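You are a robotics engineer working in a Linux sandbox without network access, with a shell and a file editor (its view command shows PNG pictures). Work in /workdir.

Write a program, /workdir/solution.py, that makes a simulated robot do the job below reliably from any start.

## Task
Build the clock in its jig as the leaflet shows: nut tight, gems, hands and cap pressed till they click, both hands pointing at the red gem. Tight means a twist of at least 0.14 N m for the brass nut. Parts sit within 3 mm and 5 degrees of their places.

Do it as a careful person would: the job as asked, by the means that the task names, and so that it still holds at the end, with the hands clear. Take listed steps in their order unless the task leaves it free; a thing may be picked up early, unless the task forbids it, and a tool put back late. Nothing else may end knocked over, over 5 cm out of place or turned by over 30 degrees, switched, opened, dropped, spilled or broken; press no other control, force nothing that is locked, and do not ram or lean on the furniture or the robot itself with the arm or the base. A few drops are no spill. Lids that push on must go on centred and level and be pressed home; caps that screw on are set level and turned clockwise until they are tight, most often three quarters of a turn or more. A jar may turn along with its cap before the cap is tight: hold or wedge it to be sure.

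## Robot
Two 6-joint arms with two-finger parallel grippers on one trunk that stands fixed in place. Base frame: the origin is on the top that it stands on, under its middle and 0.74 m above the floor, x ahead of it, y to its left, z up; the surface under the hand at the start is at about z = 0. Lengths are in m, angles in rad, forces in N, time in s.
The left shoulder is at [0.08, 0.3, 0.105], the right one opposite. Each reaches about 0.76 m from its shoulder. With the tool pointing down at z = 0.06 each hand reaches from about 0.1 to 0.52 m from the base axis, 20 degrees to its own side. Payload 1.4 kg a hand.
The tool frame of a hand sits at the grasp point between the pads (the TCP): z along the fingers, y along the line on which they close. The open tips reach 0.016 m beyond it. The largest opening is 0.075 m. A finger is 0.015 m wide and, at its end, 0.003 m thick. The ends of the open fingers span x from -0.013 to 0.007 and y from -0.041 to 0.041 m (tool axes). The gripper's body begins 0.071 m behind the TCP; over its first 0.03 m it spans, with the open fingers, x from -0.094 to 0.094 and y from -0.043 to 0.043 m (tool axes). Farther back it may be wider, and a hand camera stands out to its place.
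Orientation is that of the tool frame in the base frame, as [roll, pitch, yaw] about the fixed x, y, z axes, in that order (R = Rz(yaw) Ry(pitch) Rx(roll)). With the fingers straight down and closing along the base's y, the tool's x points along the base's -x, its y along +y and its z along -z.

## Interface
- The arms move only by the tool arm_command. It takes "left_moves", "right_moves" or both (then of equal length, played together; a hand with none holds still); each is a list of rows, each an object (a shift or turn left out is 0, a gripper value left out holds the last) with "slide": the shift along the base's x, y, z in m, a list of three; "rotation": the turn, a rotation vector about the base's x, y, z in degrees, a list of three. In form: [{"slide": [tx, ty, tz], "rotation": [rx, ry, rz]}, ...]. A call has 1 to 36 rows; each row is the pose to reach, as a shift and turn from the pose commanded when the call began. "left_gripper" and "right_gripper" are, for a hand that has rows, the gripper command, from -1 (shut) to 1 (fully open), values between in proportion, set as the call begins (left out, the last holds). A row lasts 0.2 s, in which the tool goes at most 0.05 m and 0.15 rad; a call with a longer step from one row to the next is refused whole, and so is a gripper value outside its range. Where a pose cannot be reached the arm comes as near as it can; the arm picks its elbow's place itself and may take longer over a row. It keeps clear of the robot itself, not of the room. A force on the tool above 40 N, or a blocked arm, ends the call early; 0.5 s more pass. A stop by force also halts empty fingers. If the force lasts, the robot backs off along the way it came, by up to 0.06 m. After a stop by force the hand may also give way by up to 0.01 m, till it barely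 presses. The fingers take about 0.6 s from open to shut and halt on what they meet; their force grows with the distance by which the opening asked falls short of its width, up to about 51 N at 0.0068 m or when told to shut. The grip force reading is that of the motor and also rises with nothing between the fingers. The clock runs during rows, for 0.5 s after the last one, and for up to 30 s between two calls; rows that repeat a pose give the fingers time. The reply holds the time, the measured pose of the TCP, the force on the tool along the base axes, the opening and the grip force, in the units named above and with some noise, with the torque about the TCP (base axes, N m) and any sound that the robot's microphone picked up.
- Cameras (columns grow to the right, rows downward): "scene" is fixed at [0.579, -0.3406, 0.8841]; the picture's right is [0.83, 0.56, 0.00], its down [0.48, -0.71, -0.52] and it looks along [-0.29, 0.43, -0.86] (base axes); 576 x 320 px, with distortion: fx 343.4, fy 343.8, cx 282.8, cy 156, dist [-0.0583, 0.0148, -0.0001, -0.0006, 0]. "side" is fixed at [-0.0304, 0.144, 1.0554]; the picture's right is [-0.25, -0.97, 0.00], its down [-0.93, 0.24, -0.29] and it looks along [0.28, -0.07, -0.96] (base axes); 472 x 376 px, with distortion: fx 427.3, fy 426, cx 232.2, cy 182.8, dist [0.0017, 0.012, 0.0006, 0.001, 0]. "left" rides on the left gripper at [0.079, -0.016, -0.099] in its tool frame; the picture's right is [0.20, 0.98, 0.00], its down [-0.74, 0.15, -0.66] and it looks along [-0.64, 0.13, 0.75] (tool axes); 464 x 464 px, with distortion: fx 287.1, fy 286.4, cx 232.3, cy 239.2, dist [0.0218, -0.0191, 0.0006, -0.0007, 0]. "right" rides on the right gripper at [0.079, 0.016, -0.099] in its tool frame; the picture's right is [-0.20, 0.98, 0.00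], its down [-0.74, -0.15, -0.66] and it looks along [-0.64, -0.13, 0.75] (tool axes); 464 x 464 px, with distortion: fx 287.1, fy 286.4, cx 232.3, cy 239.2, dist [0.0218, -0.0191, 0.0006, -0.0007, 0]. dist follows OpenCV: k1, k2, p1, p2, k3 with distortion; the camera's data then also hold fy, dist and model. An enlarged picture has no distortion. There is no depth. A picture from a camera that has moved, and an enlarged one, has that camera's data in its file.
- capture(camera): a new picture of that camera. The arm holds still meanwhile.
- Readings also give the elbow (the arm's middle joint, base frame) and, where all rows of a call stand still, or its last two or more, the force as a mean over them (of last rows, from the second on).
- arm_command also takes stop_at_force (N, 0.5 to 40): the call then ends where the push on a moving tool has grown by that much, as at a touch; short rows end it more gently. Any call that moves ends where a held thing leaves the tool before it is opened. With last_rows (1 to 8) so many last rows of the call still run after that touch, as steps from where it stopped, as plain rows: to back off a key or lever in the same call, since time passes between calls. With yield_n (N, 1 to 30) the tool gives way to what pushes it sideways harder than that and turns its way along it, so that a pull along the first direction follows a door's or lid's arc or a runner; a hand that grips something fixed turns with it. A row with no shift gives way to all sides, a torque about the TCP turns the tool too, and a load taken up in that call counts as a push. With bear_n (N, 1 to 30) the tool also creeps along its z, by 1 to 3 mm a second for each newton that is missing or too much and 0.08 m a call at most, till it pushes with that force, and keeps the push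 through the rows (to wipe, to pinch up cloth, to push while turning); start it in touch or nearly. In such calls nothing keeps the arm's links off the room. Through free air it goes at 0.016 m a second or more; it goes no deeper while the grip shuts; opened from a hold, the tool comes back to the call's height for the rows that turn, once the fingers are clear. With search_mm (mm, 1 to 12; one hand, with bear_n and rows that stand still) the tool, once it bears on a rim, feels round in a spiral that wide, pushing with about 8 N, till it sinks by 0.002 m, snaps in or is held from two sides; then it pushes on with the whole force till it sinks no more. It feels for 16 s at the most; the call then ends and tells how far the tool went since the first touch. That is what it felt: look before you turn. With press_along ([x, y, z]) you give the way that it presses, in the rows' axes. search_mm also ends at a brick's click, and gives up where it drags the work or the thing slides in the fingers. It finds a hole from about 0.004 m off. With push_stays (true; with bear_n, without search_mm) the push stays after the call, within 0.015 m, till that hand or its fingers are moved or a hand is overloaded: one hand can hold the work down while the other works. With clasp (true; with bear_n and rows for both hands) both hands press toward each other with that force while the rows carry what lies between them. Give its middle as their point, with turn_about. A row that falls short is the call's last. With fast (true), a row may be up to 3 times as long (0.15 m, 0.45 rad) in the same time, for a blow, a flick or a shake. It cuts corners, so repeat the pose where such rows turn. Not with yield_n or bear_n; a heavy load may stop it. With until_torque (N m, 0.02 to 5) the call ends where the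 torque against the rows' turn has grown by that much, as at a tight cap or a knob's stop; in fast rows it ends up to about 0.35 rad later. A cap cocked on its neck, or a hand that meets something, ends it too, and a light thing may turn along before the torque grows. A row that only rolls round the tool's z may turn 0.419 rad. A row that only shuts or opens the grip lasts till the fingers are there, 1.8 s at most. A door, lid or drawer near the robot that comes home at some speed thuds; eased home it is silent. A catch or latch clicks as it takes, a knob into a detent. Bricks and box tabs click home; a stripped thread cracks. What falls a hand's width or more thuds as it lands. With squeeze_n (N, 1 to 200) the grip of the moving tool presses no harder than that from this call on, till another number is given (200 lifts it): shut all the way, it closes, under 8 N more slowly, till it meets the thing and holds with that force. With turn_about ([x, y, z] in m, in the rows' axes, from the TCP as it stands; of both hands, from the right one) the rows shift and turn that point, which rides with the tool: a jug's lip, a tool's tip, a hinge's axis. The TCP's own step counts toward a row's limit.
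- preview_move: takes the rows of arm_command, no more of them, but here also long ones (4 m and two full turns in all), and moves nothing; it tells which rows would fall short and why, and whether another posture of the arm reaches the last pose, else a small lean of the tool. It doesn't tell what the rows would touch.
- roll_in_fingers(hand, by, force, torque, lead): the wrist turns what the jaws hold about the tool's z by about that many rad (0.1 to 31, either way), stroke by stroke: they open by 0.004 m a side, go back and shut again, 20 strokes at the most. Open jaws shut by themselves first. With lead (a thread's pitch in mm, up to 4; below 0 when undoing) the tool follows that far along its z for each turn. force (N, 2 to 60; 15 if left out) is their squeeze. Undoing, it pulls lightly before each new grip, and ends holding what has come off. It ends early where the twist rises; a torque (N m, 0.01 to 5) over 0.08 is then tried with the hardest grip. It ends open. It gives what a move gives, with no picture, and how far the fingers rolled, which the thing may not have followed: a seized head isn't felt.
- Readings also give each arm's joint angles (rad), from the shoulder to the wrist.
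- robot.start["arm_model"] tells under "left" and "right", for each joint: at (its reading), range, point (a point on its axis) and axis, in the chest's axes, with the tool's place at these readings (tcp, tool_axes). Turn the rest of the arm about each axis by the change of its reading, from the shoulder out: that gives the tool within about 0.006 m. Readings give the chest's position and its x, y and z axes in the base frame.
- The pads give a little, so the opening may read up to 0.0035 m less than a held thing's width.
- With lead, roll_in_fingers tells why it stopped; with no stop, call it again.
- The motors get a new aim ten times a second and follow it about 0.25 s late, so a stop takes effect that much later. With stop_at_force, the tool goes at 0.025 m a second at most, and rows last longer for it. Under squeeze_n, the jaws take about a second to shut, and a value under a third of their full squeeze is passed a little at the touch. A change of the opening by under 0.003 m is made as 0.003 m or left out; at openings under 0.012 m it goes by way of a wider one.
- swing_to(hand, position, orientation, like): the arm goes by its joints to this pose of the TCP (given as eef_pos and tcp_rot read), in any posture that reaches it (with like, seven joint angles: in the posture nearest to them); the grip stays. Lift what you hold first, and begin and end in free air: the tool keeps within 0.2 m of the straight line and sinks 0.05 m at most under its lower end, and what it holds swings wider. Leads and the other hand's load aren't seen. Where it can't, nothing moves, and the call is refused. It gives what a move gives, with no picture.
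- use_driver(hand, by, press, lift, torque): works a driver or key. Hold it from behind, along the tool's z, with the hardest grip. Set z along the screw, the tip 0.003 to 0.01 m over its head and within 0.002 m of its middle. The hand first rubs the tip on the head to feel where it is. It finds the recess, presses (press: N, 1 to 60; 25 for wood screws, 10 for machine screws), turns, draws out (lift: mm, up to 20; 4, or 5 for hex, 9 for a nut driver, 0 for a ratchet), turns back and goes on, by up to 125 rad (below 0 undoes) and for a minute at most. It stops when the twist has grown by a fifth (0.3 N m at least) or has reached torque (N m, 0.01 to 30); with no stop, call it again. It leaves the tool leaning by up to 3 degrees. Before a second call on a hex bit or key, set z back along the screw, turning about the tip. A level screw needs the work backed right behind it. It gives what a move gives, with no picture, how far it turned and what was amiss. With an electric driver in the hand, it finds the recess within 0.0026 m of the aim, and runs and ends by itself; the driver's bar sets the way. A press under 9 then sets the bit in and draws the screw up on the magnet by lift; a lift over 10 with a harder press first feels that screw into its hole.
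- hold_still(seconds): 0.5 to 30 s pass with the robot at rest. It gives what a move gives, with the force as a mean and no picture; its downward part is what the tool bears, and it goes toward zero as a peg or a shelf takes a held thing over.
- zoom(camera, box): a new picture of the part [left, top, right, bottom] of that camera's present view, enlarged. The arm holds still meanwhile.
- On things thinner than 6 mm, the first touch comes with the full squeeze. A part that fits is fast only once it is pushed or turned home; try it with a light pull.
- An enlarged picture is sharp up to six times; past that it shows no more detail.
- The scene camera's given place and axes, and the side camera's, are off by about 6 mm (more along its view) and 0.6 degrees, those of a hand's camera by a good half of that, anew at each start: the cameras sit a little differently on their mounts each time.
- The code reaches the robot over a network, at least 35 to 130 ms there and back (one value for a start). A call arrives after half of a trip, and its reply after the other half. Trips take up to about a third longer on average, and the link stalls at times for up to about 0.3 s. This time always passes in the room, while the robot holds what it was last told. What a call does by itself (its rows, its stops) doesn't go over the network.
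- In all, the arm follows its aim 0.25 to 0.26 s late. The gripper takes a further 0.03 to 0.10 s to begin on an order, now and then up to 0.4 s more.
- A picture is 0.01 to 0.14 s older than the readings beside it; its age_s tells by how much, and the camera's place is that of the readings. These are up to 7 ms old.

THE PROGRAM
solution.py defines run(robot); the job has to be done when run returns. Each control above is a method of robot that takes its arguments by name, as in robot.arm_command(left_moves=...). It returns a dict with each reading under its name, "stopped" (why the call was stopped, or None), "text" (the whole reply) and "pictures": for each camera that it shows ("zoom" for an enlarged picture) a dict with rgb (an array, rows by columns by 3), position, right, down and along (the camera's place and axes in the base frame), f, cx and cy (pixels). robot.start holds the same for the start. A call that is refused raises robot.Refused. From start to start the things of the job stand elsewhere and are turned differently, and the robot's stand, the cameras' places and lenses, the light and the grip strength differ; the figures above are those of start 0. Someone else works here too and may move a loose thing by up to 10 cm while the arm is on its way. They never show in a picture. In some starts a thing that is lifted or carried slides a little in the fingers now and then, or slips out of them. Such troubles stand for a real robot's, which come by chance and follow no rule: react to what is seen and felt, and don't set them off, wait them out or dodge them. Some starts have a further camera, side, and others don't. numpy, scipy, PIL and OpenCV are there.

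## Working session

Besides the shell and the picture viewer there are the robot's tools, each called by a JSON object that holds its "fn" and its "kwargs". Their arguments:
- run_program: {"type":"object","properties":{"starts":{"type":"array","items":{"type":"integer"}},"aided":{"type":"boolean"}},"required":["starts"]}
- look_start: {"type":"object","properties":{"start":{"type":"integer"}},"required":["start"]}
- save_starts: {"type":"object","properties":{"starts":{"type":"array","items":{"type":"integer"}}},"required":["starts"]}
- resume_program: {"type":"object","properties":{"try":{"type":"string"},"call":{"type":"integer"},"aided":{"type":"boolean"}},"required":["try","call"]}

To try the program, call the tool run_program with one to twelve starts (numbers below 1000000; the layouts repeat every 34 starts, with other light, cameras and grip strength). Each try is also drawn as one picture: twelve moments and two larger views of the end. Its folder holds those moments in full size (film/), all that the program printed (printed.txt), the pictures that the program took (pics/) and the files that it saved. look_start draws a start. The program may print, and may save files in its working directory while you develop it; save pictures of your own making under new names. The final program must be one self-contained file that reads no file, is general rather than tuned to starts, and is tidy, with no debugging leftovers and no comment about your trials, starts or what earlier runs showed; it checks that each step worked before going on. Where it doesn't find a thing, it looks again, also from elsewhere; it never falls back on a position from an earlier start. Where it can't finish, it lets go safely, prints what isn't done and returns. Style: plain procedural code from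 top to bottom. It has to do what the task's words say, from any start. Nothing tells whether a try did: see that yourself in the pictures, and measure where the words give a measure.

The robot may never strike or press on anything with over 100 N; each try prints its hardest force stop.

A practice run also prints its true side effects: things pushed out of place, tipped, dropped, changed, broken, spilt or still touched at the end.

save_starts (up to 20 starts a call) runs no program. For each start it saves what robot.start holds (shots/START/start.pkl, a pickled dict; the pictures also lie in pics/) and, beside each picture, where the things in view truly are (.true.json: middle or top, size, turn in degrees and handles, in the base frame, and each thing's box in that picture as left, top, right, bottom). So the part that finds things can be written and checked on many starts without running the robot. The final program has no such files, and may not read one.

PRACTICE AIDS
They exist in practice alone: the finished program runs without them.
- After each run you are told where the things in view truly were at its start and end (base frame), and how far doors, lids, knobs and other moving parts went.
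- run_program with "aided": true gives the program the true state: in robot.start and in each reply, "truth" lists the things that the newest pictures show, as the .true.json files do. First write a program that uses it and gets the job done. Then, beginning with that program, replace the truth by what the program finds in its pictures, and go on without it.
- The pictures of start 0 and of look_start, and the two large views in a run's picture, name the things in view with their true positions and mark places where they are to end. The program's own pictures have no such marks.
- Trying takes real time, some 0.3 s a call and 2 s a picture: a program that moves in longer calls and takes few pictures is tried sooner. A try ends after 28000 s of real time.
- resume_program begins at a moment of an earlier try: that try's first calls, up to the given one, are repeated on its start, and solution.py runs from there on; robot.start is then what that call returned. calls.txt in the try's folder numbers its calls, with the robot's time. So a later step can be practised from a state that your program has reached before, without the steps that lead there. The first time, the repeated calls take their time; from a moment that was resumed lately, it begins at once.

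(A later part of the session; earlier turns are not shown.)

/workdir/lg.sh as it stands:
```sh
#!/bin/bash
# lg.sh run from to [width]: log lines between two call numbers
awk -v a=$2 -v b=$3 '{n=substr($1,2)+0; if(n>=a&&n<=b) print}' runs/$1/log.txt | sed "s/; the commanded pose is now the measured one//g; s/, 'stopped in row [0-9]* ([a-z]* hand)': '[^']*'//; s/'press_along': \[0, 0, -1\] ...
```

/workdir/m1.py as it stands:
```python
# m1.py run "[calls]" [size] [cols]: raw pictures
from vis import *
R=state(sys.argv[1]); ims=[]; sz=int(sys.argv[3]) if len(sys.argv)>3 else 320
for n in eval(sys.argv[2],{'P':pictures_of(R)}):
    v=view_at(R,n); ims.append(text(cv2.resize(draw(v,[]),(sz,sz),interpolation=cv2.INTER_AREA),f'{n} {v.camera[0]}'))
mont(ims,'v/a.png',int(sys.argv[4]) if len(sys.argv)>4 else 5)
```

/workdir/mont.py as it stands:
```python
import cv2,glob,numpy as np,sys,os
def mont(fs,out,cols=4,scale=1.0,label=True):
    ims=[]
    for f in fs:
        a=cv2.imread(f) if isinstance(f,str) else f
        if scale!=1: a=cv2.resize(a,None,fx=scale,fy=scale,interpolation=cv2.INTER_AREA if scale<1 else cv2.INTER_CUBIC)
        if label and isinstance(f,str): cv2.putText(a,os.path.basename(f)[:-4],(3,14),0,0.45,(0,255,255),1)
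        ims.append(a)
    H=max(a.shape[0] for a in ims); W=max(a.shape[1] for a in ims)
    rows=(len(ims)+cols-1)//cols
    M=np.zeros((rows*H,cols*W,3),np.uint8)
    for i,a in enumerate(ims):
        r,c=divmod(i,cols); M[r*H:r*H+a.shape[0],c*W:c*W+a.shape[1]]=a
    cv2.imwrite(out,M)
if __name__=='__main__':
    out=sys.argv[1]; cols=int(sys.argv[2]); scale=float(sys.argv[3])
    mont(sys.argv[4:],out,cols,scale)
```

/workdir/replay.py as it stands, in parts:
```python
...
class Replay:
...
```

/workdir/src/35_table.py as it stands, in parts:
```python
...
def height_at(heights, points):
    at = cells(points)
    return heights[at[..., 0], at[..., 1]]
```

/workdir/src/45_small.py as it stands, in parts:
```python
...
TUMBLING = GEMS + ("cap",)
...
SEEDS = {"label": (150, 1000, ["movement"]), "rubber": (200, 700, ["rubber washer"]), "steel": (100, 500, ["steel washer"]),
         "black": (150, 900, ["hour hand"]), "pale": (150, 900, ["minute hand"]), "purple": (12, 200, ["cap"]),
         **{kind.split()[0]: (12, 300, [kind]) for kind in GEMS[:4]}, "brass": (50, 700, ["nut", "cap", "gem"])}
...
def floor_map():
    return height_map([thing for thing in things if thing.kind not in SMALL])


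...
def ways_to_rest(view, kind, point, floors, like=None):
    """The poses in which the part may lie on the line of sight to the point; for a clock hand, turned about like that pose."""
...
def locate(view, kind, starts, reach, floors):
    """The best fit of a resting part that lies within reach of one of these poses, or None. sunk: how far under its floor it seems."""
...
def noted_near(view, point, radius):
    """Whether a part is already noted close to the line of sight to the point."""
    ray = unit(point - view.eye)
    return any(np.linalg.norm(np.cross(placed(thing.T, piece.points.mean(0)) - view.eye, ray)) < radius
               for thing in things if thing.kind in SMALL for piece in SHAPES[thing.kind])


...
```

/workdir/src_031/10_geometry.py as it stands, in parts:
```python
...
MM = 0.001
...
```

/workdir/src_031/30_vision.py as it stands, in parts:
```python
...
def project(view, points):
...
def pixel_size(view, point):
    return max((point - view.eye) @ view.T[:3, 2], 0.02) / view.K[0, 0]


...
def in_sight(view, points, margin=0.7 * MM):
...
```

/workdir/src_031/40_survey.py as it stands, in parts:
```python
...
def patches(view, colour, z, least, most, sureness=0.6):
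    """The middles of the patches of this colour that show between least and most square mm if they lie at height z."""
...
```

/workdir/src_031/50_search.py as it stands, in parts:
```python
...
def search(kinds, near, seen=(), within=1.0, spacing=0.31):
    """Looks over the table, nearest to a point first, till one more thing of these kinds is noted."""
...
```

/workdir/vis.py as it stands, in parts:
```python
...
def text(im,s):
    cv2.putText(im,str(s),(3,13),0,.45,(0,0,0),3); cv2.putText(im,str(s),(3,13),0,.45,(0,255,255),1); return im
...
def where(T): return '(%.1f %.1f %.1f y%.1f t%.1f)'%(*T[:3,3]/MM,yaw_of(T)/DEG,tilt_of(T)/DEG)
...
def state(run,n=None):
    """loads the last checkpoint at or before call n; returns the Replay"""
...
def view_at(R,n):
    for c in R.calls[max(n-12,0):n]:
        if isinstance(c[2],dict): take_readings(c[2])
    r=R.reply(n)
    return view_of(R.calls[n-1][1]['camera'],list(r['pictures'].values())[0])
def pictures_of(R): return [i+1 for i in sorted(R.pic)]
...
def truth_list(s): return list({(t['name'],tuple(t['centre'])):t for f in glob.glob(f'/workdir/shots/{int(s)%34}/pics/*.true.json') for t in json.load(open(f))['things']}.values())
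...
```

```bash
cd /workdir && python3 - <<'EOF'
from vis import *
R=Replay('033_start14')
for n in (454,455,473,474,492):
    print(n,[(t['name'][:5],t['centre'],t['yaw'],t['tilt']) for t in R.calls[n-1][2].get('truth') or [] if t['centre'][0]<0.2])
for t in truth_list(14):
    if 'gem' in t['name']: print(t['name'],t['centre'],t['yaw'],t['tilt'])
EOF
./lg.sh 033_start14 600 1100 150 | grep -v -E "preview|host|in hand|off |settled|rubbed|pressed|relaxed|touched|gap |arrived|lies|placed|snap|things" | head -90
```

```text
454 []
455 []
473 []
474 []
492 []
green gem [0.292, -0.085, 0.017] -90.0 0
pink gem [0.332, -0.125, 0.017] -90.0 0
blue gem [0.098, 0.053, 0.008] 115.0 31
green gem [0.202, -0.137, 0.008] -21.0 31
pink gem [0.212, -0.187, 0.009] -162.0 134
blue gem [0.38, -0.066, 0.009] 88.0 180
green gem [0.11, -0.017, 0.009] 35.0 0
pink gem [0.199, 0.007, 0.009] 94.0 0
[601 2037s] search ['blue gem','gem'] [360.0,291.0,0.0] 1 []
[605 2047s] search ['blue gem','gem'] [480.0,-29.0,8.0] 1 []
[607 2051s] search ['blue gem','gem'] [160.0,-229.0,0.0] 1 []
[607 2051s] search ['blue gem','gem'] [80.0,371.0,5.0] 0 []
[609 2055s] search ['blue gem','gem'] [40.0,-189.0,0.0] 1 []
[613 2066s] search ['blue gem','gem'] [480.0,251.0,0.0] 1 []
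[613 2066s] search ['blue gem','gem'] [40.0,371.0,5.0] 0 []
[615 2071s] search ['blue gem','gem'] [120.0,411.0,0.0] 1 []
[618 2078s] search ['blue gem','gem'] [440.0,-189.0,8.0] 1 []
[621 2087s] search ['blue gem','gem'] [520.0,251.0,39.9] 1 []
[624 2096s] search ['blue gem','gem'] [480.0,-149.0,8.0] 1 []
[626 2099s] search ['blue gem','gem'] [320.0,-269.0,0.0] 1 []
[629 2106s] search ['blue gem','gem'] [160.0,451.0,0.0] 1 []
[629 2106s] search ['blue gem','gem'] [120.0,-309.0,0.0] 0 []
[631 2109s] search ['blue gem','gem'] [360.0,451.0,0.0] 1 []
[633 2111s] search ['blue gem','gem'] [200.0,491.0,0.0] 1 []
[636 2118s] search ['blue gem','gem'] [360.0,-309.0,15.7] 1 []
[638 2120s] search ['blue gem','gem'] [400.0,-309.0,15.7] 1 []
[641 2126s] search ['blue gem','gem'] [240.0,531.0,0.0] 1 []
[644 2132s] search ['blue gem','gem'] [440.0,-309.0,0.0] 1 []
[647 2139s] search ['blue gem','gem'] [440.0,491.0,0.0] 1 []
[649 2141s] search ['blue gem','gem'] [280.0,571.0,0.0] 1 []
[651 2144s] search ['blue gem','gem'] [520.0,491.0,0.0] 1 []
[653 2155s] search ['blue gem','gem'] [200.0,91.0,0.0] 1 []
[655 2163s] search ['blue gem','gem'] [240.0,91.0,43.6] 1 []
[657 2171s] search ['blue gem','gem'] [160.0,131.0,0.0] 1 []
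[659 2179s] search ['blue gem','gem'] [240.0,11.0,0.0] 1 []
[661 2184s] search ['blue gem','gem'] [80.0,131.0,0.0] 1 []
[663 2190s] search ['blue gem','gem'] [160.0,211.0,0.0] 1 []
[667 2204s] search ['blue gem','gem'] [120.0,-29.0,0.0] 1 []
[671 2218s] search ['blue gem','gem'] [280.0,211.0,43.6] 1 []
[673 2225s] search ['blue gem','gem'] [360.0,91.0,43.6] 1 [('gem','(363.7 -69.6 13.2 y173.2 t179.9)')]
[677 2241s] inspect right gem (360.1 -69.8 14.4 y179.3 t179.7) q 0.67 s 0.81 moved [-3.6,-0.1,1.2] sunk -1.13
[686 2258s] COLOUR gem blue gem
[686 2258s] lay (258.8 -72.5 33.0 y139.9 t154.5) (257.4 -71.1 22.8 y115.0 t118.0)
[690 2272s] laid r[0.2,0.8,-0.1] s[-0.9,0.9,0.7] (256.3 -70.4 21.3 y112.3 t115.8) [0.8,-0.5,3.2]
[693 2276s] inspect right blue gem (254.2 -70.0 22.7 y-23.4 t118.2) q 0.71 s 0.81 moved [-2.0,0.3,1.2] sunk 0.1
[693 2276s] RESULT blue gem (254.2 -70.0 22.8 y-23.4 t118.2) ('blue gem',116,[0.008,0.032])
[697 2293s] inspect left blue gem (256.9 -68.1 22.2 y-44.7 t113.1) q 0.59 s 0.77 moved [2.5,1.9,-0.3] sunk 0.28
[704 2312s] inspect right blue gem (258.5 -71.2 22.8 y-39.2 t118.5) q 0.73 s 0.9 moved [1.8,-3.2,-0.0] sunk 0.02
[712 2326s] lay (253.9 -147.9 31.7 y-67.1 t177.0) (256.0 -152.6 20.0 y105.5 t89.0)
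[717 2339s] laid r[0.3,-0.0,-0.1] s[0.7,-0.8,-0.5] (256.5 -153.2 19.1 y82.9 t89.5) [0.1,-0.5,1.3]
[720 2343s] inspect right blue gem (253.5 -149.1 19.7 y-101.1 t131.9) q 0.45 s 0.83 moved [-0.2,3.1,-2.1] sunk 4.26
[720 2343s] RESULT blue gem (253.5 -149.1 24.0 y-101.1 t131.9) ('blue gem',90,[0.011,0.029])
[723 2349s] inspect right blue gem (256.2 -154.2 18.8 y-117.4 t91.1) q 0.7 s 0.72 moved [-0.1,-4.1,-2.5] sunk 1.3
[726 2355s] inspect right blue gem (257.1 -153.5 20.1 y-49.4 t93.9) q 0.74 s 0.77 moved [0.9,0.7,-0.2] sunk 0.4
[734 2370s] lay (251.8 -154.9 32.4 y-112.1 t154.5) (253.7 -150.7 16.1 y65.9 t30.2)
[738 2383s] laid r[0.2,-0.1,0.0] s[0.1,-0.2,-1.7] (253.7 -151.1 14.4 y65.9 t32.7) [-0.9,-0.7,4.9]
[741 2388s] inspect right blue gem (253.1 -152.4 17.3 y74.5 t29.4) q 0.61 s 0.72 moved [-0.7,-1.5,3.1] sunk -1.17
[741 2388s] RESULT blue gem (253.1 -152.4 16.1 y74.5 t29.4) ('blue gem',31,[0.008,0.032])
[745 2403s] inspect left blue gem (252.6 -152.3 14.8 y83.3 t31.3) q 0.46 s 0.48 moved [-0.4,0.2,-1.4] sunk 1.28
[765 2455s] CHECKPOINT blue gem
[770 2463s] inspect left green gem (92.5 -16.3 3.9 y74.9 t0.8) q 0.72 s 0.82 moved [0.3,2.0,-0.1] sunk 0.1
[790 2513s] CHECKPOINT green gem
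[795 2520s] inspect left green gem (261.1 15.9 3.7 y84.3 t0.9) q 0.71 s 0.78 moved [-0.6,0.6,-0.3] sunk 0.27
[814 2572s] CHECKPOINT green gem
[818 2581s] inspect left green gem (274.8 -87.1 10.7 y-0.6 t0.9) q 0.48 s 0.52 moved [-0.3,-0.7,-1.3] sunk 1.28
[839 2638s] CHECKPOINT green gem
[844 2643s] inspect left green gem (180.3 -136.5 4.7 y-16.2 t29.2) q 0.76 s 0.8 moved [-1.1,0.5,0.7] sunk -0.59
[870 2703s] CHECKPOINT green gem
[882 2713s] inspect left pink gem (181.3 6.1 3.6 y-8.3 t0.3) q 0.76 s 0.8 moved [-0.8,1.1,-0.4] sunk 0.4
[904 2771s] CHECKPOINT pink gem
[916 2787s] inspect right pink gem (315.4 -131.7 12.3 y129.2 t1.3) q 0.57 s 0.75 moved [0.2,-3.2,0.3] sunk -0.26
[935 2843s] CHECKPOINT pink gem
[946 2853s] inspect right pink gem (205.0 -82.8 9.8 y-49.4 t91.0) q 0.56 s 0.64 moved [-0.6,0.1,1.7] sunk -1.66
[964 2868s] lay (257.3 -72.8 32.8 y124.9 t156.0) (255.9 -70.5 16.1 y126.5 t31.2)
[968 2881s] laid r[0.4,0.8,-0.3] s[-1.5,0.6,-0.8] (254.1 -69.9 14.7 y126.2 t30.4) [0.0,-0.7,2.8]
[971 2884s] inspect right pink gem (252.9 -69.5 16.7 y142.0 t30.8) q 0.62 s 0.74 moved [-1.1,0.5,1.9] sunk -0.56
[971 2884s] RESULT pink gem (252.9 -69.5 16.1 y142.0 t30.8) None
[975 2897s] inspect left pink gem (254.5 -69.6 15.2 y140.6 t31.2) q 0.49 s 0.43 moved [1.6,-0.1,-0.9] sunk 0.92
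[981 2907s] COLOUR pink gem red gem
[981 2907s] lay (293.1 -69.8 33.4 y32.5 t180.0) (294.7 -69.0 16.0 y49.7 t0.4)
[985 2919s] laid r[0.5,0.0,0.1] s[-0.3,3.2,-2.6] (294.6 -65.5 13.6 y49.6 t0.7) [-0.2,-0.6,4.4]
[988 2923s] inspect left pink gem (293.1 -66.0 14.6 y-13.9 t1.4) q 0.47 s 0.52 moved [-1.3,-0.5,0.9] sunk 1.46
[988 2923s] RESULT pink gem (293.1 -66.0 16.0 y-13.9 t1.4) None
[991 2928s] inspect left pink gem (293.6 -65.5 15.4 y-1.2 t0.7) q 0.47 s 0.55 moved [0.4,0.5,-0.7] sunk 0.65
[998 2936s] COLOUR pink gem red gem
[998 2937s] lay (256.2 -107.6 34.2 y-139.6 t180.0) (254.6 -108.9 16.0 y-179.6 t0.9)
[1004 2956s] laid r[0.0,0.0,0.3] s[0.3,0.4,-2.9] (254.7 -108.7 13.5 y-179.6 t0.8) [1.9,-1.5,7.5]
[1007 2961s] inspect left pink gem (254.2 -108.4 14.0 y112.9 t1.3) q 0.56 s 0.75 moved [-0.6,0.3,0.6] sunk 2.03
[1007 2961s] RESULT pink gem (254.2 -108.4 16.0 y112.9 t1.3) None
[1010 2966s] inspect left pink gem (255.5 -108.5 16.1 y-4.9 t0.4) q 0.53 s 0.76 moved [1.3,-0.2,0.1] sunk -0.09
[1037 3037s] CHECKPOINT pink gem
[1039 3041s] search ['pink gem','gem'] [200.0,91.7,0.0] 1 []
[1041 3046s] search ['pink gem','gem'] [240.0,91.7,44.5] 1 []
[1043 3051s] search ['pink gem','gem'] [120.0,91.7,0.0] 1 []
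[1045 3056s] search ['pink gem','gem'] [200.0,171.7,0.0] 1 []
[1047 3060s] search ['pink gem','gem'] [120.0,171.7,0.0] 1 []
[1050 3076s] search ['pink gem','gem'] [280.0,-28.3,0.0] 1 []
[1054 3093s] search ['pink gem','gem'] [360.0,11.7,0.0] 1 []
```

```bash
cd /workdir && cat > u6.py <<'EOF'
# u6.py run x y z from to : crops round a point in all wide pictures that show it
from vis import *
run=sys.argv[1]; p=np.array([float(a) for a in sys.argv[2:5]])*MM; a,b=int(sys.argv[5]),int(sys.argv[6]); ims=[]
R=state(run,max(a,60))
for n in pictures_of(R):
    if a<=n<=b and R.calls[n-1][0]=='capture':
        v=view_at(R,n)
        if (p-v.eye)@v.T[:3,2]>0.05 and in_sight(v,p[None])[0] and pixel_size(v,p)<1.2*MM:
            c=project(v,p); r=int(0.03/pixel_size(v,p))
            im=cv2.resize(cv2.getRectSubPix(v.raw[:,:,::-1].astype(np.uint8),(2*r,2*r),tuple(map(float,c))),(200,200),interpolation=cv2.INTER_CUBIC)[::-1,::-1].copy()
            ims.append(text(im,f'{n}{v.camera[0]} {pixel_size(v,p)/MM:.2f}'))
print(len(ims)); mont(ims[:int(sys.argv[7]) if len(sys.argv)>7 else 24],'v/a.png',8)
EOF
python3 u6.py 033_start14 196 -192 9 1 1300 24; cp v/a.png v/b.png;  python3 m1.py 033_start14 "[975,981,988,991,998,1007]" 260 6
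```

```text
44
```

View /workdir/v/b.png

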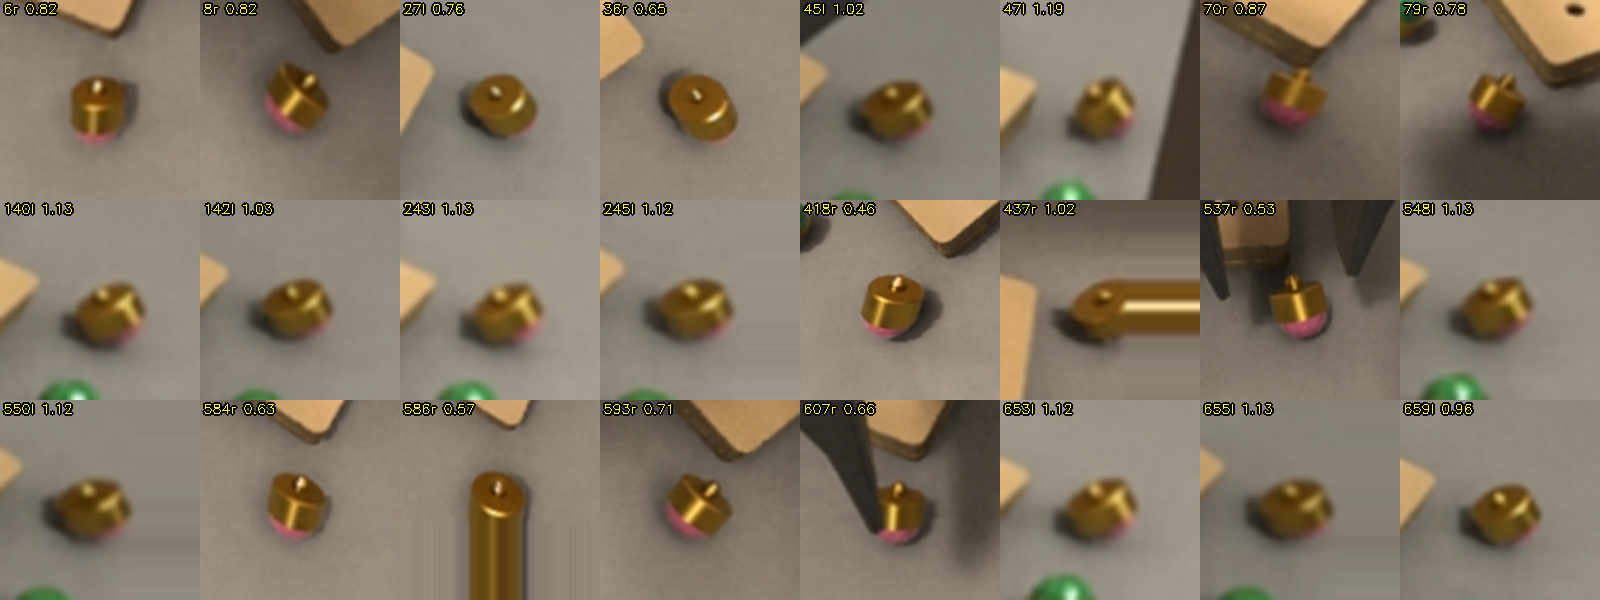

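View /workdir/v/a.png

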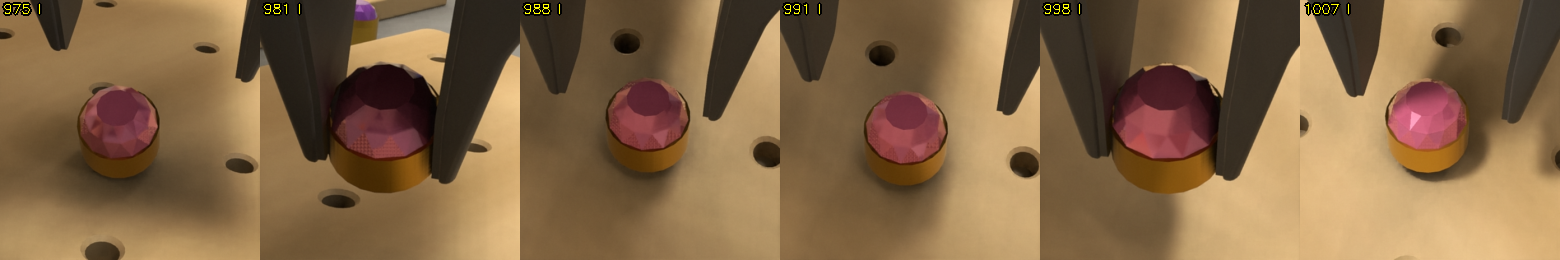

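```bash
cd /workdir && cat > u7.py <<'EOF'
from vis import *
import vis
run='033_start14'; p=np.array([196,-192,9])*MM
R=state(run,540); floors=floor_map()
print([(t.kind,where(t.T)) for t in things if np.linalg.norm(t.T[:2,3]-p[:2])<0.06])
for n in (6,8,36,418,537,584,593):
    v=view_at(R,n)
    for colour in ('pink','red','brass'):
        s=[q for q in patches(v,colour,0.016,*SEEDS[colour][:2]) if np.linalg.norm(project(v,q)-project(v,p))*pixel_size(v,p)<0.016]
        for q in s:
            out=[]
            for kind in SEEDS[colour][2]:
                if kind in('nut','cap'): continue
                f=locate(v,kind,ways_to_rest(v,kind,q,floors),0.007,floors)
                out.append((kind,f and (f.kind,where(f.T),round(f.quality,2),round(f.score,2))))
            print(n,colour,(q/MM).round(),'h',height_at(floors,q),noted_near(v,q,11*MM),out)
EOF
python3 u7.py; grep -E "survey|inspect failed" runs/033_start14/log.txt | cut -c1-1500; ./lg.sh 033_start14 1054 1290 130 | grep -v "\[\]" | head -30
```

```text
[('green gem', '(178.9 -136.9 4.1 y-24.8 t31.0)'), ('gem', '(194.6 -187.9 12.1 y9.7 t134.0)')]
6 pink [ 186. -196.   16.] h 0.0 True [('pink gem', ('gem', '(191.2 -194.5 12.0 y-144.3 t134.0)', 0.39, np.float64(0.62)))]
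6 brass [ 193. -193.   16.] h 0.0 True [('gem', ('pink gem', '(197.4 -191.0 11.9 y20.8 t133.8)', 0.6, np.float64(0.83)))]
8 pink [ 185. -192.   16.] h 0.0 True [('pink gem', ('pink gem', '(199.0 -189.7 11.9 y19.6 t133.8)', 0.6, np.float64(0.77)))]
8 brass [ 194. -191.   16.] h 0.0 True [('gem', ('pink gem', '(199.0 -189.7 11.9 y19.5 t133.8)', 0.6, np.float64(0.85)))]
36 brass [ 195. -187.   16.] h 0.0 True [('gem', ('gem', '(197.1 -190.0 11.8 y24.8 t134.0)', 0.72, np.float64(0.87)))]
418 pink [ 188. -199.   16.] h 0.0 True [('pink gem', ('gem', '(191.7 -194.6 10.6 y-124.3 t117.9)', 0.42, np.float64(0.71)))]
418 brass [ 194. -195.   16.] h 0.0 True [('gem', ('pink gem', '(197.4 -190.0 11.9 y20.0 t133.7)', 0.68, np.float64(0.91)))]
537 pink [ 182. -193.   16.] h 0.0 True [('pink gem', ('pink gem', '(197.9 -190.5 12.0 y19.2 t133.6)', 0.55, np.float64(0.8)))]
537 brass [ 191. -191.   16.] h 0.0 True [('gem', ('pink gem', '(198.1 -190.5 11.9 y18.5 t133.6)', 0.54, np.float64(0.88)))]
584 pink [ 185. -193.   16.] h 0.0 True [('pink gem', ('pink gem', '(198.1 -190.7 10.8 y21.3 t118.2)', 0.35, np.float64(0.64)))]
584 brass [ 193. -191.   16.] h 0.0 True [('gem', ('pink gem', '(197.8 -190.3 11.8 y19.3 t133.8)', 0.63, np.float64(0.83)))]
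593 pink [ 183. -193.   16.] h 0.0 True [('pink gem', ('pink gem', '(197.9 -191.7 11.9 y17.2 t133.8)', 0.67, np.float64(0.79)))]
593 brass [ 192. -192.   16.] h 0.0 True [('gem', ('pink gem', '(198.0 -191.7 11.9 y17.3 t133.9)', 0.67, np.float64(0.84)))]
[42 276s] survey [('base', '(320.7 127.6 0.0 y-0.2 t0.0)'), ('tray', '(274.6 -108.9 0.0 y-0.2 t0.0)'), ('dial', '(371.4 397.3 30.0 y-31.1 t0.0)'), ('board', '(429.2 -139.5 0.0 y2.0 t0.0)'), ('pink gem', '(205.8 -84.5 8.0 y-172.8 t89.9)'), ('rubber washer', '(393.9 -56.3 18.1 y-2.0 t0.6)'), ('steel washer', '(395.1 -105.9 18.0 y0.1 t0.1)'), ('red gem', '(274.5 -128.4 12.0 y-4.8 t0.3)'), ('pink gem', '(314.2 -128.4 12.0 y-1.7 t0.1)'), ('green gem', '(180.0 -139.1 4.1 y-15.9 t31.0)'), ('green gem', '(274.8 -88.4 12.0 y-1.9 t0.2)'), ('gem', '(191.2 -194.5 12.1 y-144.3 t134.0)'), ('cap', '(363.9 -192.0 0.0 y-0.8 t0.1)'), ('minute hand', '(455.7 -148.7 18.0 y-87.9 t0.1)'), ('blue gem', '(252.9 -216.9 4.0 y2.5 t0.1)'), ('hour hand', '(452.5 -49.8 18.0 y-88.0 t0.0)'), ('pink gem', '(183.6 5.6 4.0 y-4.3 t0.2)'), ('green gem', '(261.6 13.4 4.0 y-0.9 t0.0)'), ('green gem', '(91.7 -19.4 4.0 y-5.1 t0.1)'), ('nut', '(396.6 -155.6 18.0 y1.5 t0.0)'), ('gem', '(363.6 -73.5 12.1 y-92.1 t134.0)')]
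[42 276s] CHECKPOINT survey
[1172 3392s]   > arm_command {} {'left hand out of rea': ": the arm would meet the robot's body; short by 0.006 m and 0.035 rad)"}
[1274 3613s] TROUBLE pink gem no pink gem was found
```

```bash
cd /workdir && ./lg.sh 033_start14 520 600 170 | grep -v -E "preview" | head -40; python3 m1.py 033_start14 "[p for p in P if 526<p<548]" 260 6
```

```text
[522 1846s] host dial q 0.48 r[-0.2,0.1,-0.3] s[0.2,-0.3,-0.1]
[523 1847s] lies blue gem (-0.3 0.9 1.8 y-0.9 t1.0) 0.55 0.59
[523 1847s] placed True
[523 1847s] CHECKPOINT blue gem
[531 1850s] plan gem (194.6 -187.9 12.1 y9.7 t134.0) right (191.2 -188.5 21.8 y-170.4 t176.0) lean -130.0 direct False rough False 4.02 gap 31.0
[536 1864s] inspect right pink gem (197.2 -190.5 13.8 y13.2 t134.0) q 0.74 s 0.88 moved [2.7,-3.0,1.7] sunk -1.67
[537 1870s] things 21
[548 1887s] search ['blue gem','gem'] [200.0,91.0,0.0] 1 []
[550 1890s] search ['blue gem','gem'] [240.0,91.0,43.6] 1 []
[552 1894s] search ['blue gem','gem'] [120.0,91.0,0.0] 1 []
[554 1898s] search ['blue gem','gem'] [200.0,171.0,0.0] 1 []
[556 1902s] search ['blue gem','gem'] [120.0,171.0,0.0] 1 []
[560 1916s] search ['blue gem','gem'] [280.0,-29.0,12.0] 1 []
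[562 1922s] search ['blue gem','gem'] [240.0,-69.0,12.0] 1 []
[565 1933s] search ['blue gem','gem'] [200.0,251.0,0.0] 1 []
[567 1940s] search ['blue gem','gem'] [360.0,11.0,0.0] 1 []
[570 1949s] search ['blue gem','gem'] [80.0,211.0,5.0] 1 []
[571 1951s]   > arm_command {} {'left hand out of rea': ": the arm would meet the robot's body; short by 0.007 m and 0.052 rad)"}
[572 1952s] search ['blue gem','gem'] [40.0,171.0,0.0] 1 []
[572 1952s] search ['blue gem','gem'] [120.0,251.0,0.0] 0 []
[577 1968s] search ['blue gem','gem'] [80.0,-69.0,0.0] 1 []
[581 1981s] search ['blue gem','gem'] [280.0,291.0,0.0] 1 []
[581 1981s] search ['blue gem','gem'] [120.0,291.0,0.0] 0 []
[584 1994s] search ['blue gem','gem'] [200.0,-149.0,0.0] 1 []
[586 1997s] search ['blue gem','gem'] [240.0,-149.0,12.0] 1 []
[589 2007s] search ['blue gem','gem'] [400.0,211.0,14.0] 1 []
[593 2017s] search ['blue gem','gem'] [120.0,-149.0,0.0] 1 []
[597 2029s] search ['blue gem','gem'] [440.0,11.0,0.0] 1 []
[599 2033s] search ['blue gem','gem'] [160.0,331.0,0.0] 1 []
```

View /workdir/v/a.png

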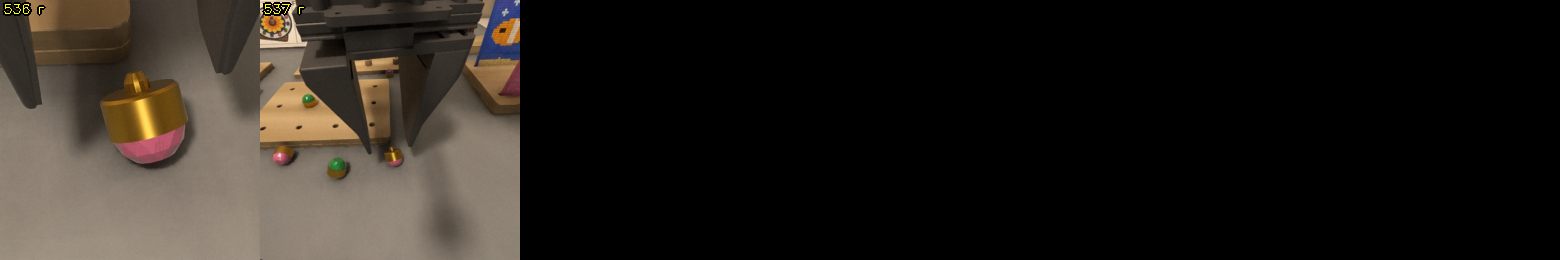

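```bash
cd /workdir && python3 - <<'EOF'
from vis import *
for n in (270,400,447,523,765,1037):
    R=state('033_start14',n)
    print(n,[(t.kind,where(t.T)) for t in things if not t.fixed and t.kind in TUMBLING+('nut',)])
EOF
./lg.sh 033_start14 1100 1530 130 | grep -v "\[\]" | head
```

```text
270 [('blue gem', '(80.8 48.8 4.1 y88.1 t31.1)'), ('green gem', '(92.3 -17.4 4.0 y1.3 t0.2)'), ('green gem', '(261.2 14.6 4.0 y-3.8 t0.0)'), ('green gem', '(273.3 -87.1 12.0 y3.5 t0.1)'), ('red gem', '(272.9 -126.8 12.0 y-4.1 t0.0)'), ('pink gem', '(181.2 5.2 4.0 y2.2 t0.1)'), ('pink gem', '(204.3 -82.7 8.0 y175.1 t89.8)'), ('pink gem', '(311.9 -126.3 12.0 y4.1 t0.1)'), ('blue gem', '(251.4 -209.6 4.0 y1.1 t0.0)'), ('cap', '(363.4 -66.6 9.9 y84.0 t125.0)'), ('green gem', '(178.9 -136.9 4.1 y-24.8 t31.0)'), ('gem', '(194.6 -187.9 12.1 y9.7 t134.0)')]
400 [('blue gem', '(80.8 48.8 4.1 y88.1 t31.1)'), ('green gem', '(92.3 -17.4 4.0 y1.3 t0.2)'), ('green gem', '(261.2 14.6 4.0 y-3.8 t0.0)'), ('green gem', '(273.3 -87.1 12.0 y3.5 t0.1)'), ('red gem', '(272.9 -126.8 12.0 y-4.1 t0.0)'), ('pink gem', '(181.2 5.2 4.0 y2.2 t0.1)'), ('pink gem', '(204.3 -82.7 8.0 y175.1 t89.8)'), ('pink gem', '(311.9 -126.3 12.0 y4.1 t0.1)'), ('blue gem', '(251.4 -209.6 4.0 y1.1 t0.0)'), ('cap', '(363.4 -66.6 9.9 y84.0 t125.0)'), ('green gem', '(178.9 -136.9 4.1 y-24.8 t31.0)'), ('gem', '(194.6 -187.9 12.1 y9.7 t134.0)')]
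447 [('blue gem', '(80.8 48.8 4.1 y88.1 t31.1)'), ('green gem', '(92.3 -17.4 4.0 y1.3 t0.2)'), ('green gem', '(261.2 14.6 4.0 y-3.8 t0.0)'), ('green gem', '(273.3 -87.1 12.0 y3.5 t0.1)'), ('pink gem', '(181.2 5.2 4.0 y2.2 t0.1)'), ('pink gem', '(204.3 -82.7 8.0 y175.1 t89.8)'), ('pink gem', '(311.9 -126.3 12.0 y4.1 t0.1)'), ('cap', '(363.4 -66.6 9.9 y84.0 t125.0)'), ('green gem', '(178.9 -136.9 4.1 y-24.8 t31.0)'), ('gem', '(194.6 -187.9 12.1 y9.7 t134.0)')]
523 [('green gem', '(92.3 -17.4 4.0 y1.3 t0.2)'), ('green gem', '(261.2 14.6 4.0 y-3.8 t0.0)'), ('green gem', '(273.3 -87.1 12.0 y3.5 t0.1)'), ('pink gem', '(181.2 5.2 4.0 y2.2 t0.1)'), ('pink gem', '(204.3 -82.7 8.0 y175.1 t89.8)'), ('pink gem', '(311.9 -126.3 12.0 y4.1 t0.1)'), ('cap', '(363.4 -66.6 9.9 y84.0 t125.0)'), ('green gem', '(178.9 -136.9 4.1 y-24.8 t31.0)'), ('gem', '(194.6 -187.9 12.1 y9.7 t134.0)')]
765 [('pink gem', '(182.1 5.0 4.0 y2.4 t0.1)'), ('green gem', '(261.7 15.2 4.0 y-1.8 t0.1)'), ('pink gem', '(205.6 -83.2 8.0 y175.5 t89.9)'), ('green gem', '(181.2 -137.0 4.1 y-27.2 t31.0)'), ('cap', '(195.3 -189.0 6.5 y-91.5 t90.0)'), ('green gem', '(275.1 -86.4 12.0 y1.8 t0.1)'), ('green gem', '(92.2 -18.3 4.0 y-1.4 t0.1)'), ('pink gem', '(315.3 -128.5 12.0 y-11.3 t0.1)')]
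1037 [('cap', '(195.3 -189.0 6.5 y-91.5 t90.0)')]
[1172 3392s]   > arm_command {} {'left hand out of rea': ": the arm would meet the robot's body; short by 0.006 m and 0.035 rad)"}
[1274 3613s] TROUBLE pink gem no pink gem was found
[1401 3910s]   > arm_command {} {'left hand out of rea': ": the arm would meet the robot's body; short by 0.006 m and 0.035 rad)"}
[1497 4144s] TROUBLE pink gem no pink gem was found
[1526 4201s] TIMEOUT
```

```bash
cd /workdir && cat > lf.sh <<'EOF'
#!/bin/bash
# lf.sh run from to: condensed log
./lg.sh $1 $2 $3 ${4:-135} | grep -v -E "preview|host|\] off |settled|rubbed|pressed|relaxed|touched|\] gap |arrived True|lies|placed|snap|things|search.*\[\]$|out of rea" | sed -E 's/ [0-9]+s\]/]/; s/\.[0-9]([ ,)])/\1/g'
EOF
chmod +x lf.sh; ./lf.sh 033_start10 340 860 | head -70
```

```text
[348] CHECKPOINT blue gem
[348] plan gem (380 7 13 y177 t179) left (379 15 18 y99 t140) lean -140 direct False rough False 4.76 gap 3
[352] inspect left gem (380 4 13 y175 t178) q 0 s 0.91 moved [-0,-3,0.5] sunk -0.46
[363] in hand gem q 0.77 s 0.59 r[0,0,0.1] s[0,0,-1.4] [1,0,11.0]
[363] lay (272 54 30 y41 t153) (274 56 22 y128 t117)
[365] in hand gem q 0.72 s 0.66 r[0,0,-0.1] s[0,-0,-0.6] [1,0,10.4]
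[367] laid r[0,-0,-0.2] s[1,1,2.0] (275 57 25 y128 t115) [-0,0,3.0]
[370] inspect left gem (274 58 23 y-138 t116) q 0.77 s 0.95 moved [-1,0,-2.5] sunk -0.31
[370] RESULT gem (274 58 22 y-138 t116) None
[370] plan gem (274 58 22 y-138 t116) left (281 64 32 y43 t153) lean -90 direct False rough False 3.51 gap 
[373] inspect left gem (274 56 21 y-149 t113) q 0.68 s 0 moved [-0,-1,-1.6] sunk 1.55
[373] plan gem (274 56 22 y-149 t113) left (282 64 30 y43 t141) lean -75 direct False rough False 2.78 gap 
[376] inspect failed gem None
[377] inspect failed gem None
[379] search ['gem','gem'] [280,53,12.0] 1 [('gem','(272 57 22 y-135 t117)')]
[379] plan gem (272 57 22 y-135 t117) left (280 64 31 y45 t142) lean -80 direct False rough False 3.52 gap 
[381] inspect failed gem None
[382] inspect failed gem None
[473] search ['blue gem','gem'] [200,213,0.0] 1 [('gem','(272 58 22 y-128 t117)')]
[473] plan gem (272 58 22 y-128 t117) left (279 67 31 y52 t142) lean -80 direct False rough False 3.51 gap 
[475] inspect failed gem None
[476] inspect failed gem None
[583] search ['blue gem','gem'] [240,93,12.0] 1 [('gem','(274 56 22 y-126 t117)')]
[583] plan gem (274 56 22 y-126 t117) left (280 65 31 y53 t142) lean -80 direct False rough False 3.51 gap 
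[585] inspect failed gem None
[586] inspect failed gem None
[588] search ['gem','gem'] [280,53,12.0] 1 [('gem','(277 63 22 y61 t117)')]
[588] plan gem (277 63 22 y61 t117) right (272 54 31 y-118 t147) lean -85 direct False rough False 3.49 gap
[593] inspect right gem (275 61 22 y-142 t126) q 0.84 s 0.95 moved [2,4,-1.2] sunk 1.46
[593] plan gem (275 61 23 y-142 t126) left (282 70 31 y54 t143) lean -90 direct False rough False 3.55 gap 
[599] inspect failed gem None
[600] inspect failed gem None
[699] search ['blue gem','gem'] [200,213,0.0] 1 [('gem','(273 58 22 y-130 t117)')]
[699] plan gem (273 58 22 y-130 t117) left (280 66 31 y49 t142) lean -80 direct False rough False 3.52 gap 
[701] inspect failed gem None
[702] inspect failed gem None
[704] search ['gem','gem'] [280,53,12.0] 1 [('gem','(277 63 22 y62 t117)')]
[704] plan gem (277 63 22 y62 t117) right (272 54 31 y-117 t147) lean -85 direct False rough False 3.49 gap
[709] inspect right gem (274 63 22 y-137 t123) q 0.83 s 0.96 moved [0,5,-0.7] sunk 0.87
[709] plan gem (274 63 23 y-137 t123) left (280 72 31 y56 t141) lean -85 direct False rough False 3.54 gap 
[715] inspect failed gem None
[716] inspect failed gem None
[814] search ['blue gem','gem'] [200,213,0.0] 1 [('gem','(273 58 22 y-131 t117)')]
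[814] plan gem (273 58 22 y-131 t117) left (281 66 31 y48 t142) lean -80 direct False rough False 3.52 gap 
[817] inspect failed gem None
[818] inspect failed gem None
[820] search ['gem','gem'] [280,53,12.0] 1 [('gem','(277 63 22 y61 t118)')]
[820] plan gem (277 63 22 y61 t118) right (272 54 31 y-118 t146) lean -85 direct False rough False 3.49 gap
[825] inspect right gem (274 63 21 y-143 t125) q 0.82 s 0.95 moved [0,5,-1.3] sunk 1.54
[825] plan gem (274 63 23 y-143 t125) left (280 72 30 y55 t139) lean -85 direct False rough False 3.55 gap 
[830] inspect failed gem None
[831] inspect failed gem None
[841] TROUBLE blue gem the blue gem could not be gripped
```

```bash
cd /workdir && python3 m1.py 033_start10 "[352,363,365,370,373,376,377,381,475,593]" 280 5; cp v/a.png v/b.png;  ./lf.sh 033_start17 240 1140 | grep -v -E "in hand|arrived" | head -90
```

```text
[240]   > arm_command {'until_torque': 0.22} {'stopped': 'stopped in row 4 (left hand): the torque grew by the amount asked'}
[240] nut turned 12.99 stopped in row 4 (left hand): the torque grew by the amount asked [1,0,1.0] [0.08,-0.07,-0.08]
[242] CHECKPOINT nut
[242] plan red gem (291 77 12 y-2 t0) left (291 77 30 y136 t179) lean 0 direct True rough False 0.01 gap 31
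[246] inspect left red gem (292 78 11 y-98 t0) q 0.63 s 0.78 moved [1,1,-0.7] sunk 0.69
[270] no click at [2,-0,2.7]
[271] TROUBLE in set_in the red gem does not find its way in True
[271] TROUBLE red gem the red gem does not find its way in
[291] CHECKPOINT red gem
[299] plan blue gem (330 118 12 y-4 t0) left (330 118 30 y153 t179) lean 0 direct True rough False 0.01 gap
[302] inspect left blue gem (331 119 11 y8 t0) q 0 s 0.59 moved [1,1,-0.8] sunk 0.79
[321] CHECKPOINT blue gem
[329] plan blue gem (330 37 12 y1 t0) left (330 37 30 y131 t179) lean 0 direct True rough False 0.02 gap 31
[332] inspect left blue gem (333 40 11 y-0 t0) q 0.59 s 0.75 moved [3,2,-0.6] sunk 0.65
[350] CHECKPOINT blue gem
[358] plan blue gem (198 239 10 y-142 t117) left (203 242 21 y-141 t172) lean 110 direct False rough False 
[361] inspect left blue gem (197 237 11 y-135 t119) q 0.69 s 0.91 moved [-1,-1,0.2] sunk -0.14
[370] plan blue gem (197 237 11 y-135 t119) left (200 239 20 y-165 t180) lean 0 direct False rough True 3.8
[373] inspect left blue gem (198 239 11 y-145 t119) q 0.79 s 0.94 moved [1,1,0.5] sunk -0.55
[388] lay (266 53 30 y-138 t151) (269 54 20 y-26 t89)
[392] laid r[0,0,-0.1] s[-0,1,-0.4] (269 55 19 y-26 t89) [1,-1,5.7]
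[395] inspect left blue gem (267 54 20 y116 t88) q 0.63 s 0.89 moved [-1,-1,1.1] sunk -0.42
[395] RESULT blue gem (267 54 20 y116 t88) ('blue gem',90,[0.012,0.028])
[395] plan blue gem (267 54 20 y116 t88) left (272 64 30 y-117 t146) lean 55 direct False rough False 2.49 
[398] inspect left blue gem (267 53 20 y-97 t92) q 0.64 s 0.45 moved [0,-1,-0.1] sunk 0.17
[405] lay (307 54 30 y-133 t159) (310 56 16 y45 t30)
[410] laid r[0,-0,0.3] s[0,-0,-1.2] (310 56 15 y45 t31) [-0,1,2.6]
[413] inspect left blue gem (309 51 17 y-14 t30) q 0.56 s 0.69 moved [-0,-7,2.7] sunk -1.64
[413] RESULT blue gem (309 51 16 y-14 t30) ('blue gem',31,[0.008,0.032])
[413] plan blue gem (309 51 16 y-14 t30) left (313 48 35 y140 t179) lean 30 direct True rough False 0.75 ga
[416] inspect left blue gem (310 54 16 y-44 t29) q 0.61 s 0.81 moved [1,3,0.2] sunk -0.08
[436] CHECKPOINT blue gem
[446] plan green gem (110 91 4 y2 t0) left (110 90 22 y100 t179) lean 0 direct True rough False 0.01 gap 31
[449] inspect left green gem (110 91 4 y-2 t0) q 0.74 s 0.83 moved [0,-0,0.5] sunk -0.51
[472] CHECKPOINT green gem
[481] plan green gem (290 118 12 y-2 t0) left (290 118 30 y142 t179) lean 0 direct True rough False 0.01 ga
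[484] inspect left green gem (293 118 11 y-11 t0) q 0.51 s 0.52 moved [2,0,-0.6] sunk 0.57
[504] CHECKPOINT green gem
[513] plan green gem (184 6 4 y1 t31) left (193 6 21 y-178 t159) lean 10 direct True rough False 0.38 gap 3
[516] inspect left green gem (181 7 4 y-19 t30) q 0.73 s 0.83 moved [-2,0,0.5] sunk -0.45
[541] CHECKPOINT green gem
[549] plan green gem (180 244 4 y179 t30) left (179 245 18 y-150 t180) lean 0 direct False rough True 2.63 
[552] inspect left green gem (180 245 5 y-166 t31) q 0.71 s 0.65 moved [-0,0,1.6] sunk -1.65
[569] lay (270 58 31 y161 t180) (272 56 16 y144 t30)
[574] laid r[-0,0,-0.2] s[0,-0,-1.3] (273 55 14 y144 t31) [-0,-0,3.1]
[577] inspect left green gem (272 55 16 y101 t29) q 0.55 s 0.58 moved [-1,0,2.3] sunk -0.25
[577] RESULT green gem (272 55 16 y101 t29) None
[577] plan green gem (272 55 16 y101 t29) left (266 62 32 y128 t150) lean 0 direct True rough False 0.07 ga
[581] inspect failed green gem None
[582] inspect failed green gem None
[589] search ['green gem','gem'] [320,-24,0.0] 1 [('green gem','(271 53 16 y121 t31)')]
[589] plan green gem (271 53 16 y121 t31) left (266 61 31 y121 t148) lean 0 direct True rough False 0.19 ga
[592] inspect failed green gem None
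[593] inspect failed green gem None
[732] search ['green gem','gem'] [320,55,12.0] 1 [('green gem','(273 56 16 y146 t31)')]
[732] plan green gem (273 56 16 y146 t31) left (265 61 31 y146 t149) lean 0 direct True rough False 0 gap
[735] inspect failed green gem None
[736] inspect failed green gem None
[771] search ['green gem','gem'] [360,135,0.0] 1 [('green gem','(272 57 16 y149 t31)')]
[771] plan green gem (272 57 16 y149 t31) left (265 62 31 y149 t149) lean 0 direct True rough False 0.21 ga
[774] inspect failed green gem None
[775] inspect left pink gem (330 77 14 y22 t8) q 0.64 s 0.64 moved [58,19,-1.5] sunk -2.17
[795] search ['green gem','gem'] [80,175,0.0] 1 [('green gem','(270 60 16 y1 t0)')]
[795] plan green gem (270 60 16 y1 t0) left (270 60 34 y129 t179) lean 0 direct True rough False 0.01 gap 3
[797] inspect failed green gem None
[798] inspect failed green gem None
[945] search ['green gem','gem'] [80,55,0.0] 1 [('green gem','(270 57 16 y-0 t0)')]
[945] plan green gem (270 57 16 y-0 t0) left (270 57 34 y135 t179) lean 0 direct True rough False 0.01 gap 
[947] inspect failed green gem None
[948] inspect failed green gem None
[954] search ['green gem','gem'] [200,15,0.0] 1 [('green gem','(272 54 16 y124 t31)')]
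[954] plan green gem (272 54 16 y124 t31) left (267 62 31 y124 t149) lean 0 direct True rough False 0.18 ga
[957] inspect failed green gem None
[958] inspect failed green gem None
[1084] search ['green gem','gem'] [80,175,0.0] 1 [('green gem','(268 60 16 y-1 t0)')]
[1084] plan green gem (268 60 16 y-1 t0) left (268 60 34 y132 t179) lean 0 direct True rough False 0 gap 
[1086] inspect failed green gem None
[1087] inspect failed green gem None
[1126] search ['green gem','gem'] [360,135,0.0] 1 [('green gem','(273 58 16 y150 t31)')]
[1126] plan green gem (273 58 16 y150 t31) left (265 62 31 y150 t149) lean 0 direct True rough False 0.21 g
[1128] inspect failed green gem None
[1129] inspect left pink gem (331 78 13 y11 t7) q 0.69 s 0.68 moved [59,18,-1.8] sunk -1.84
[1129] TROUBLE green gem the green gem could not be gripped
```

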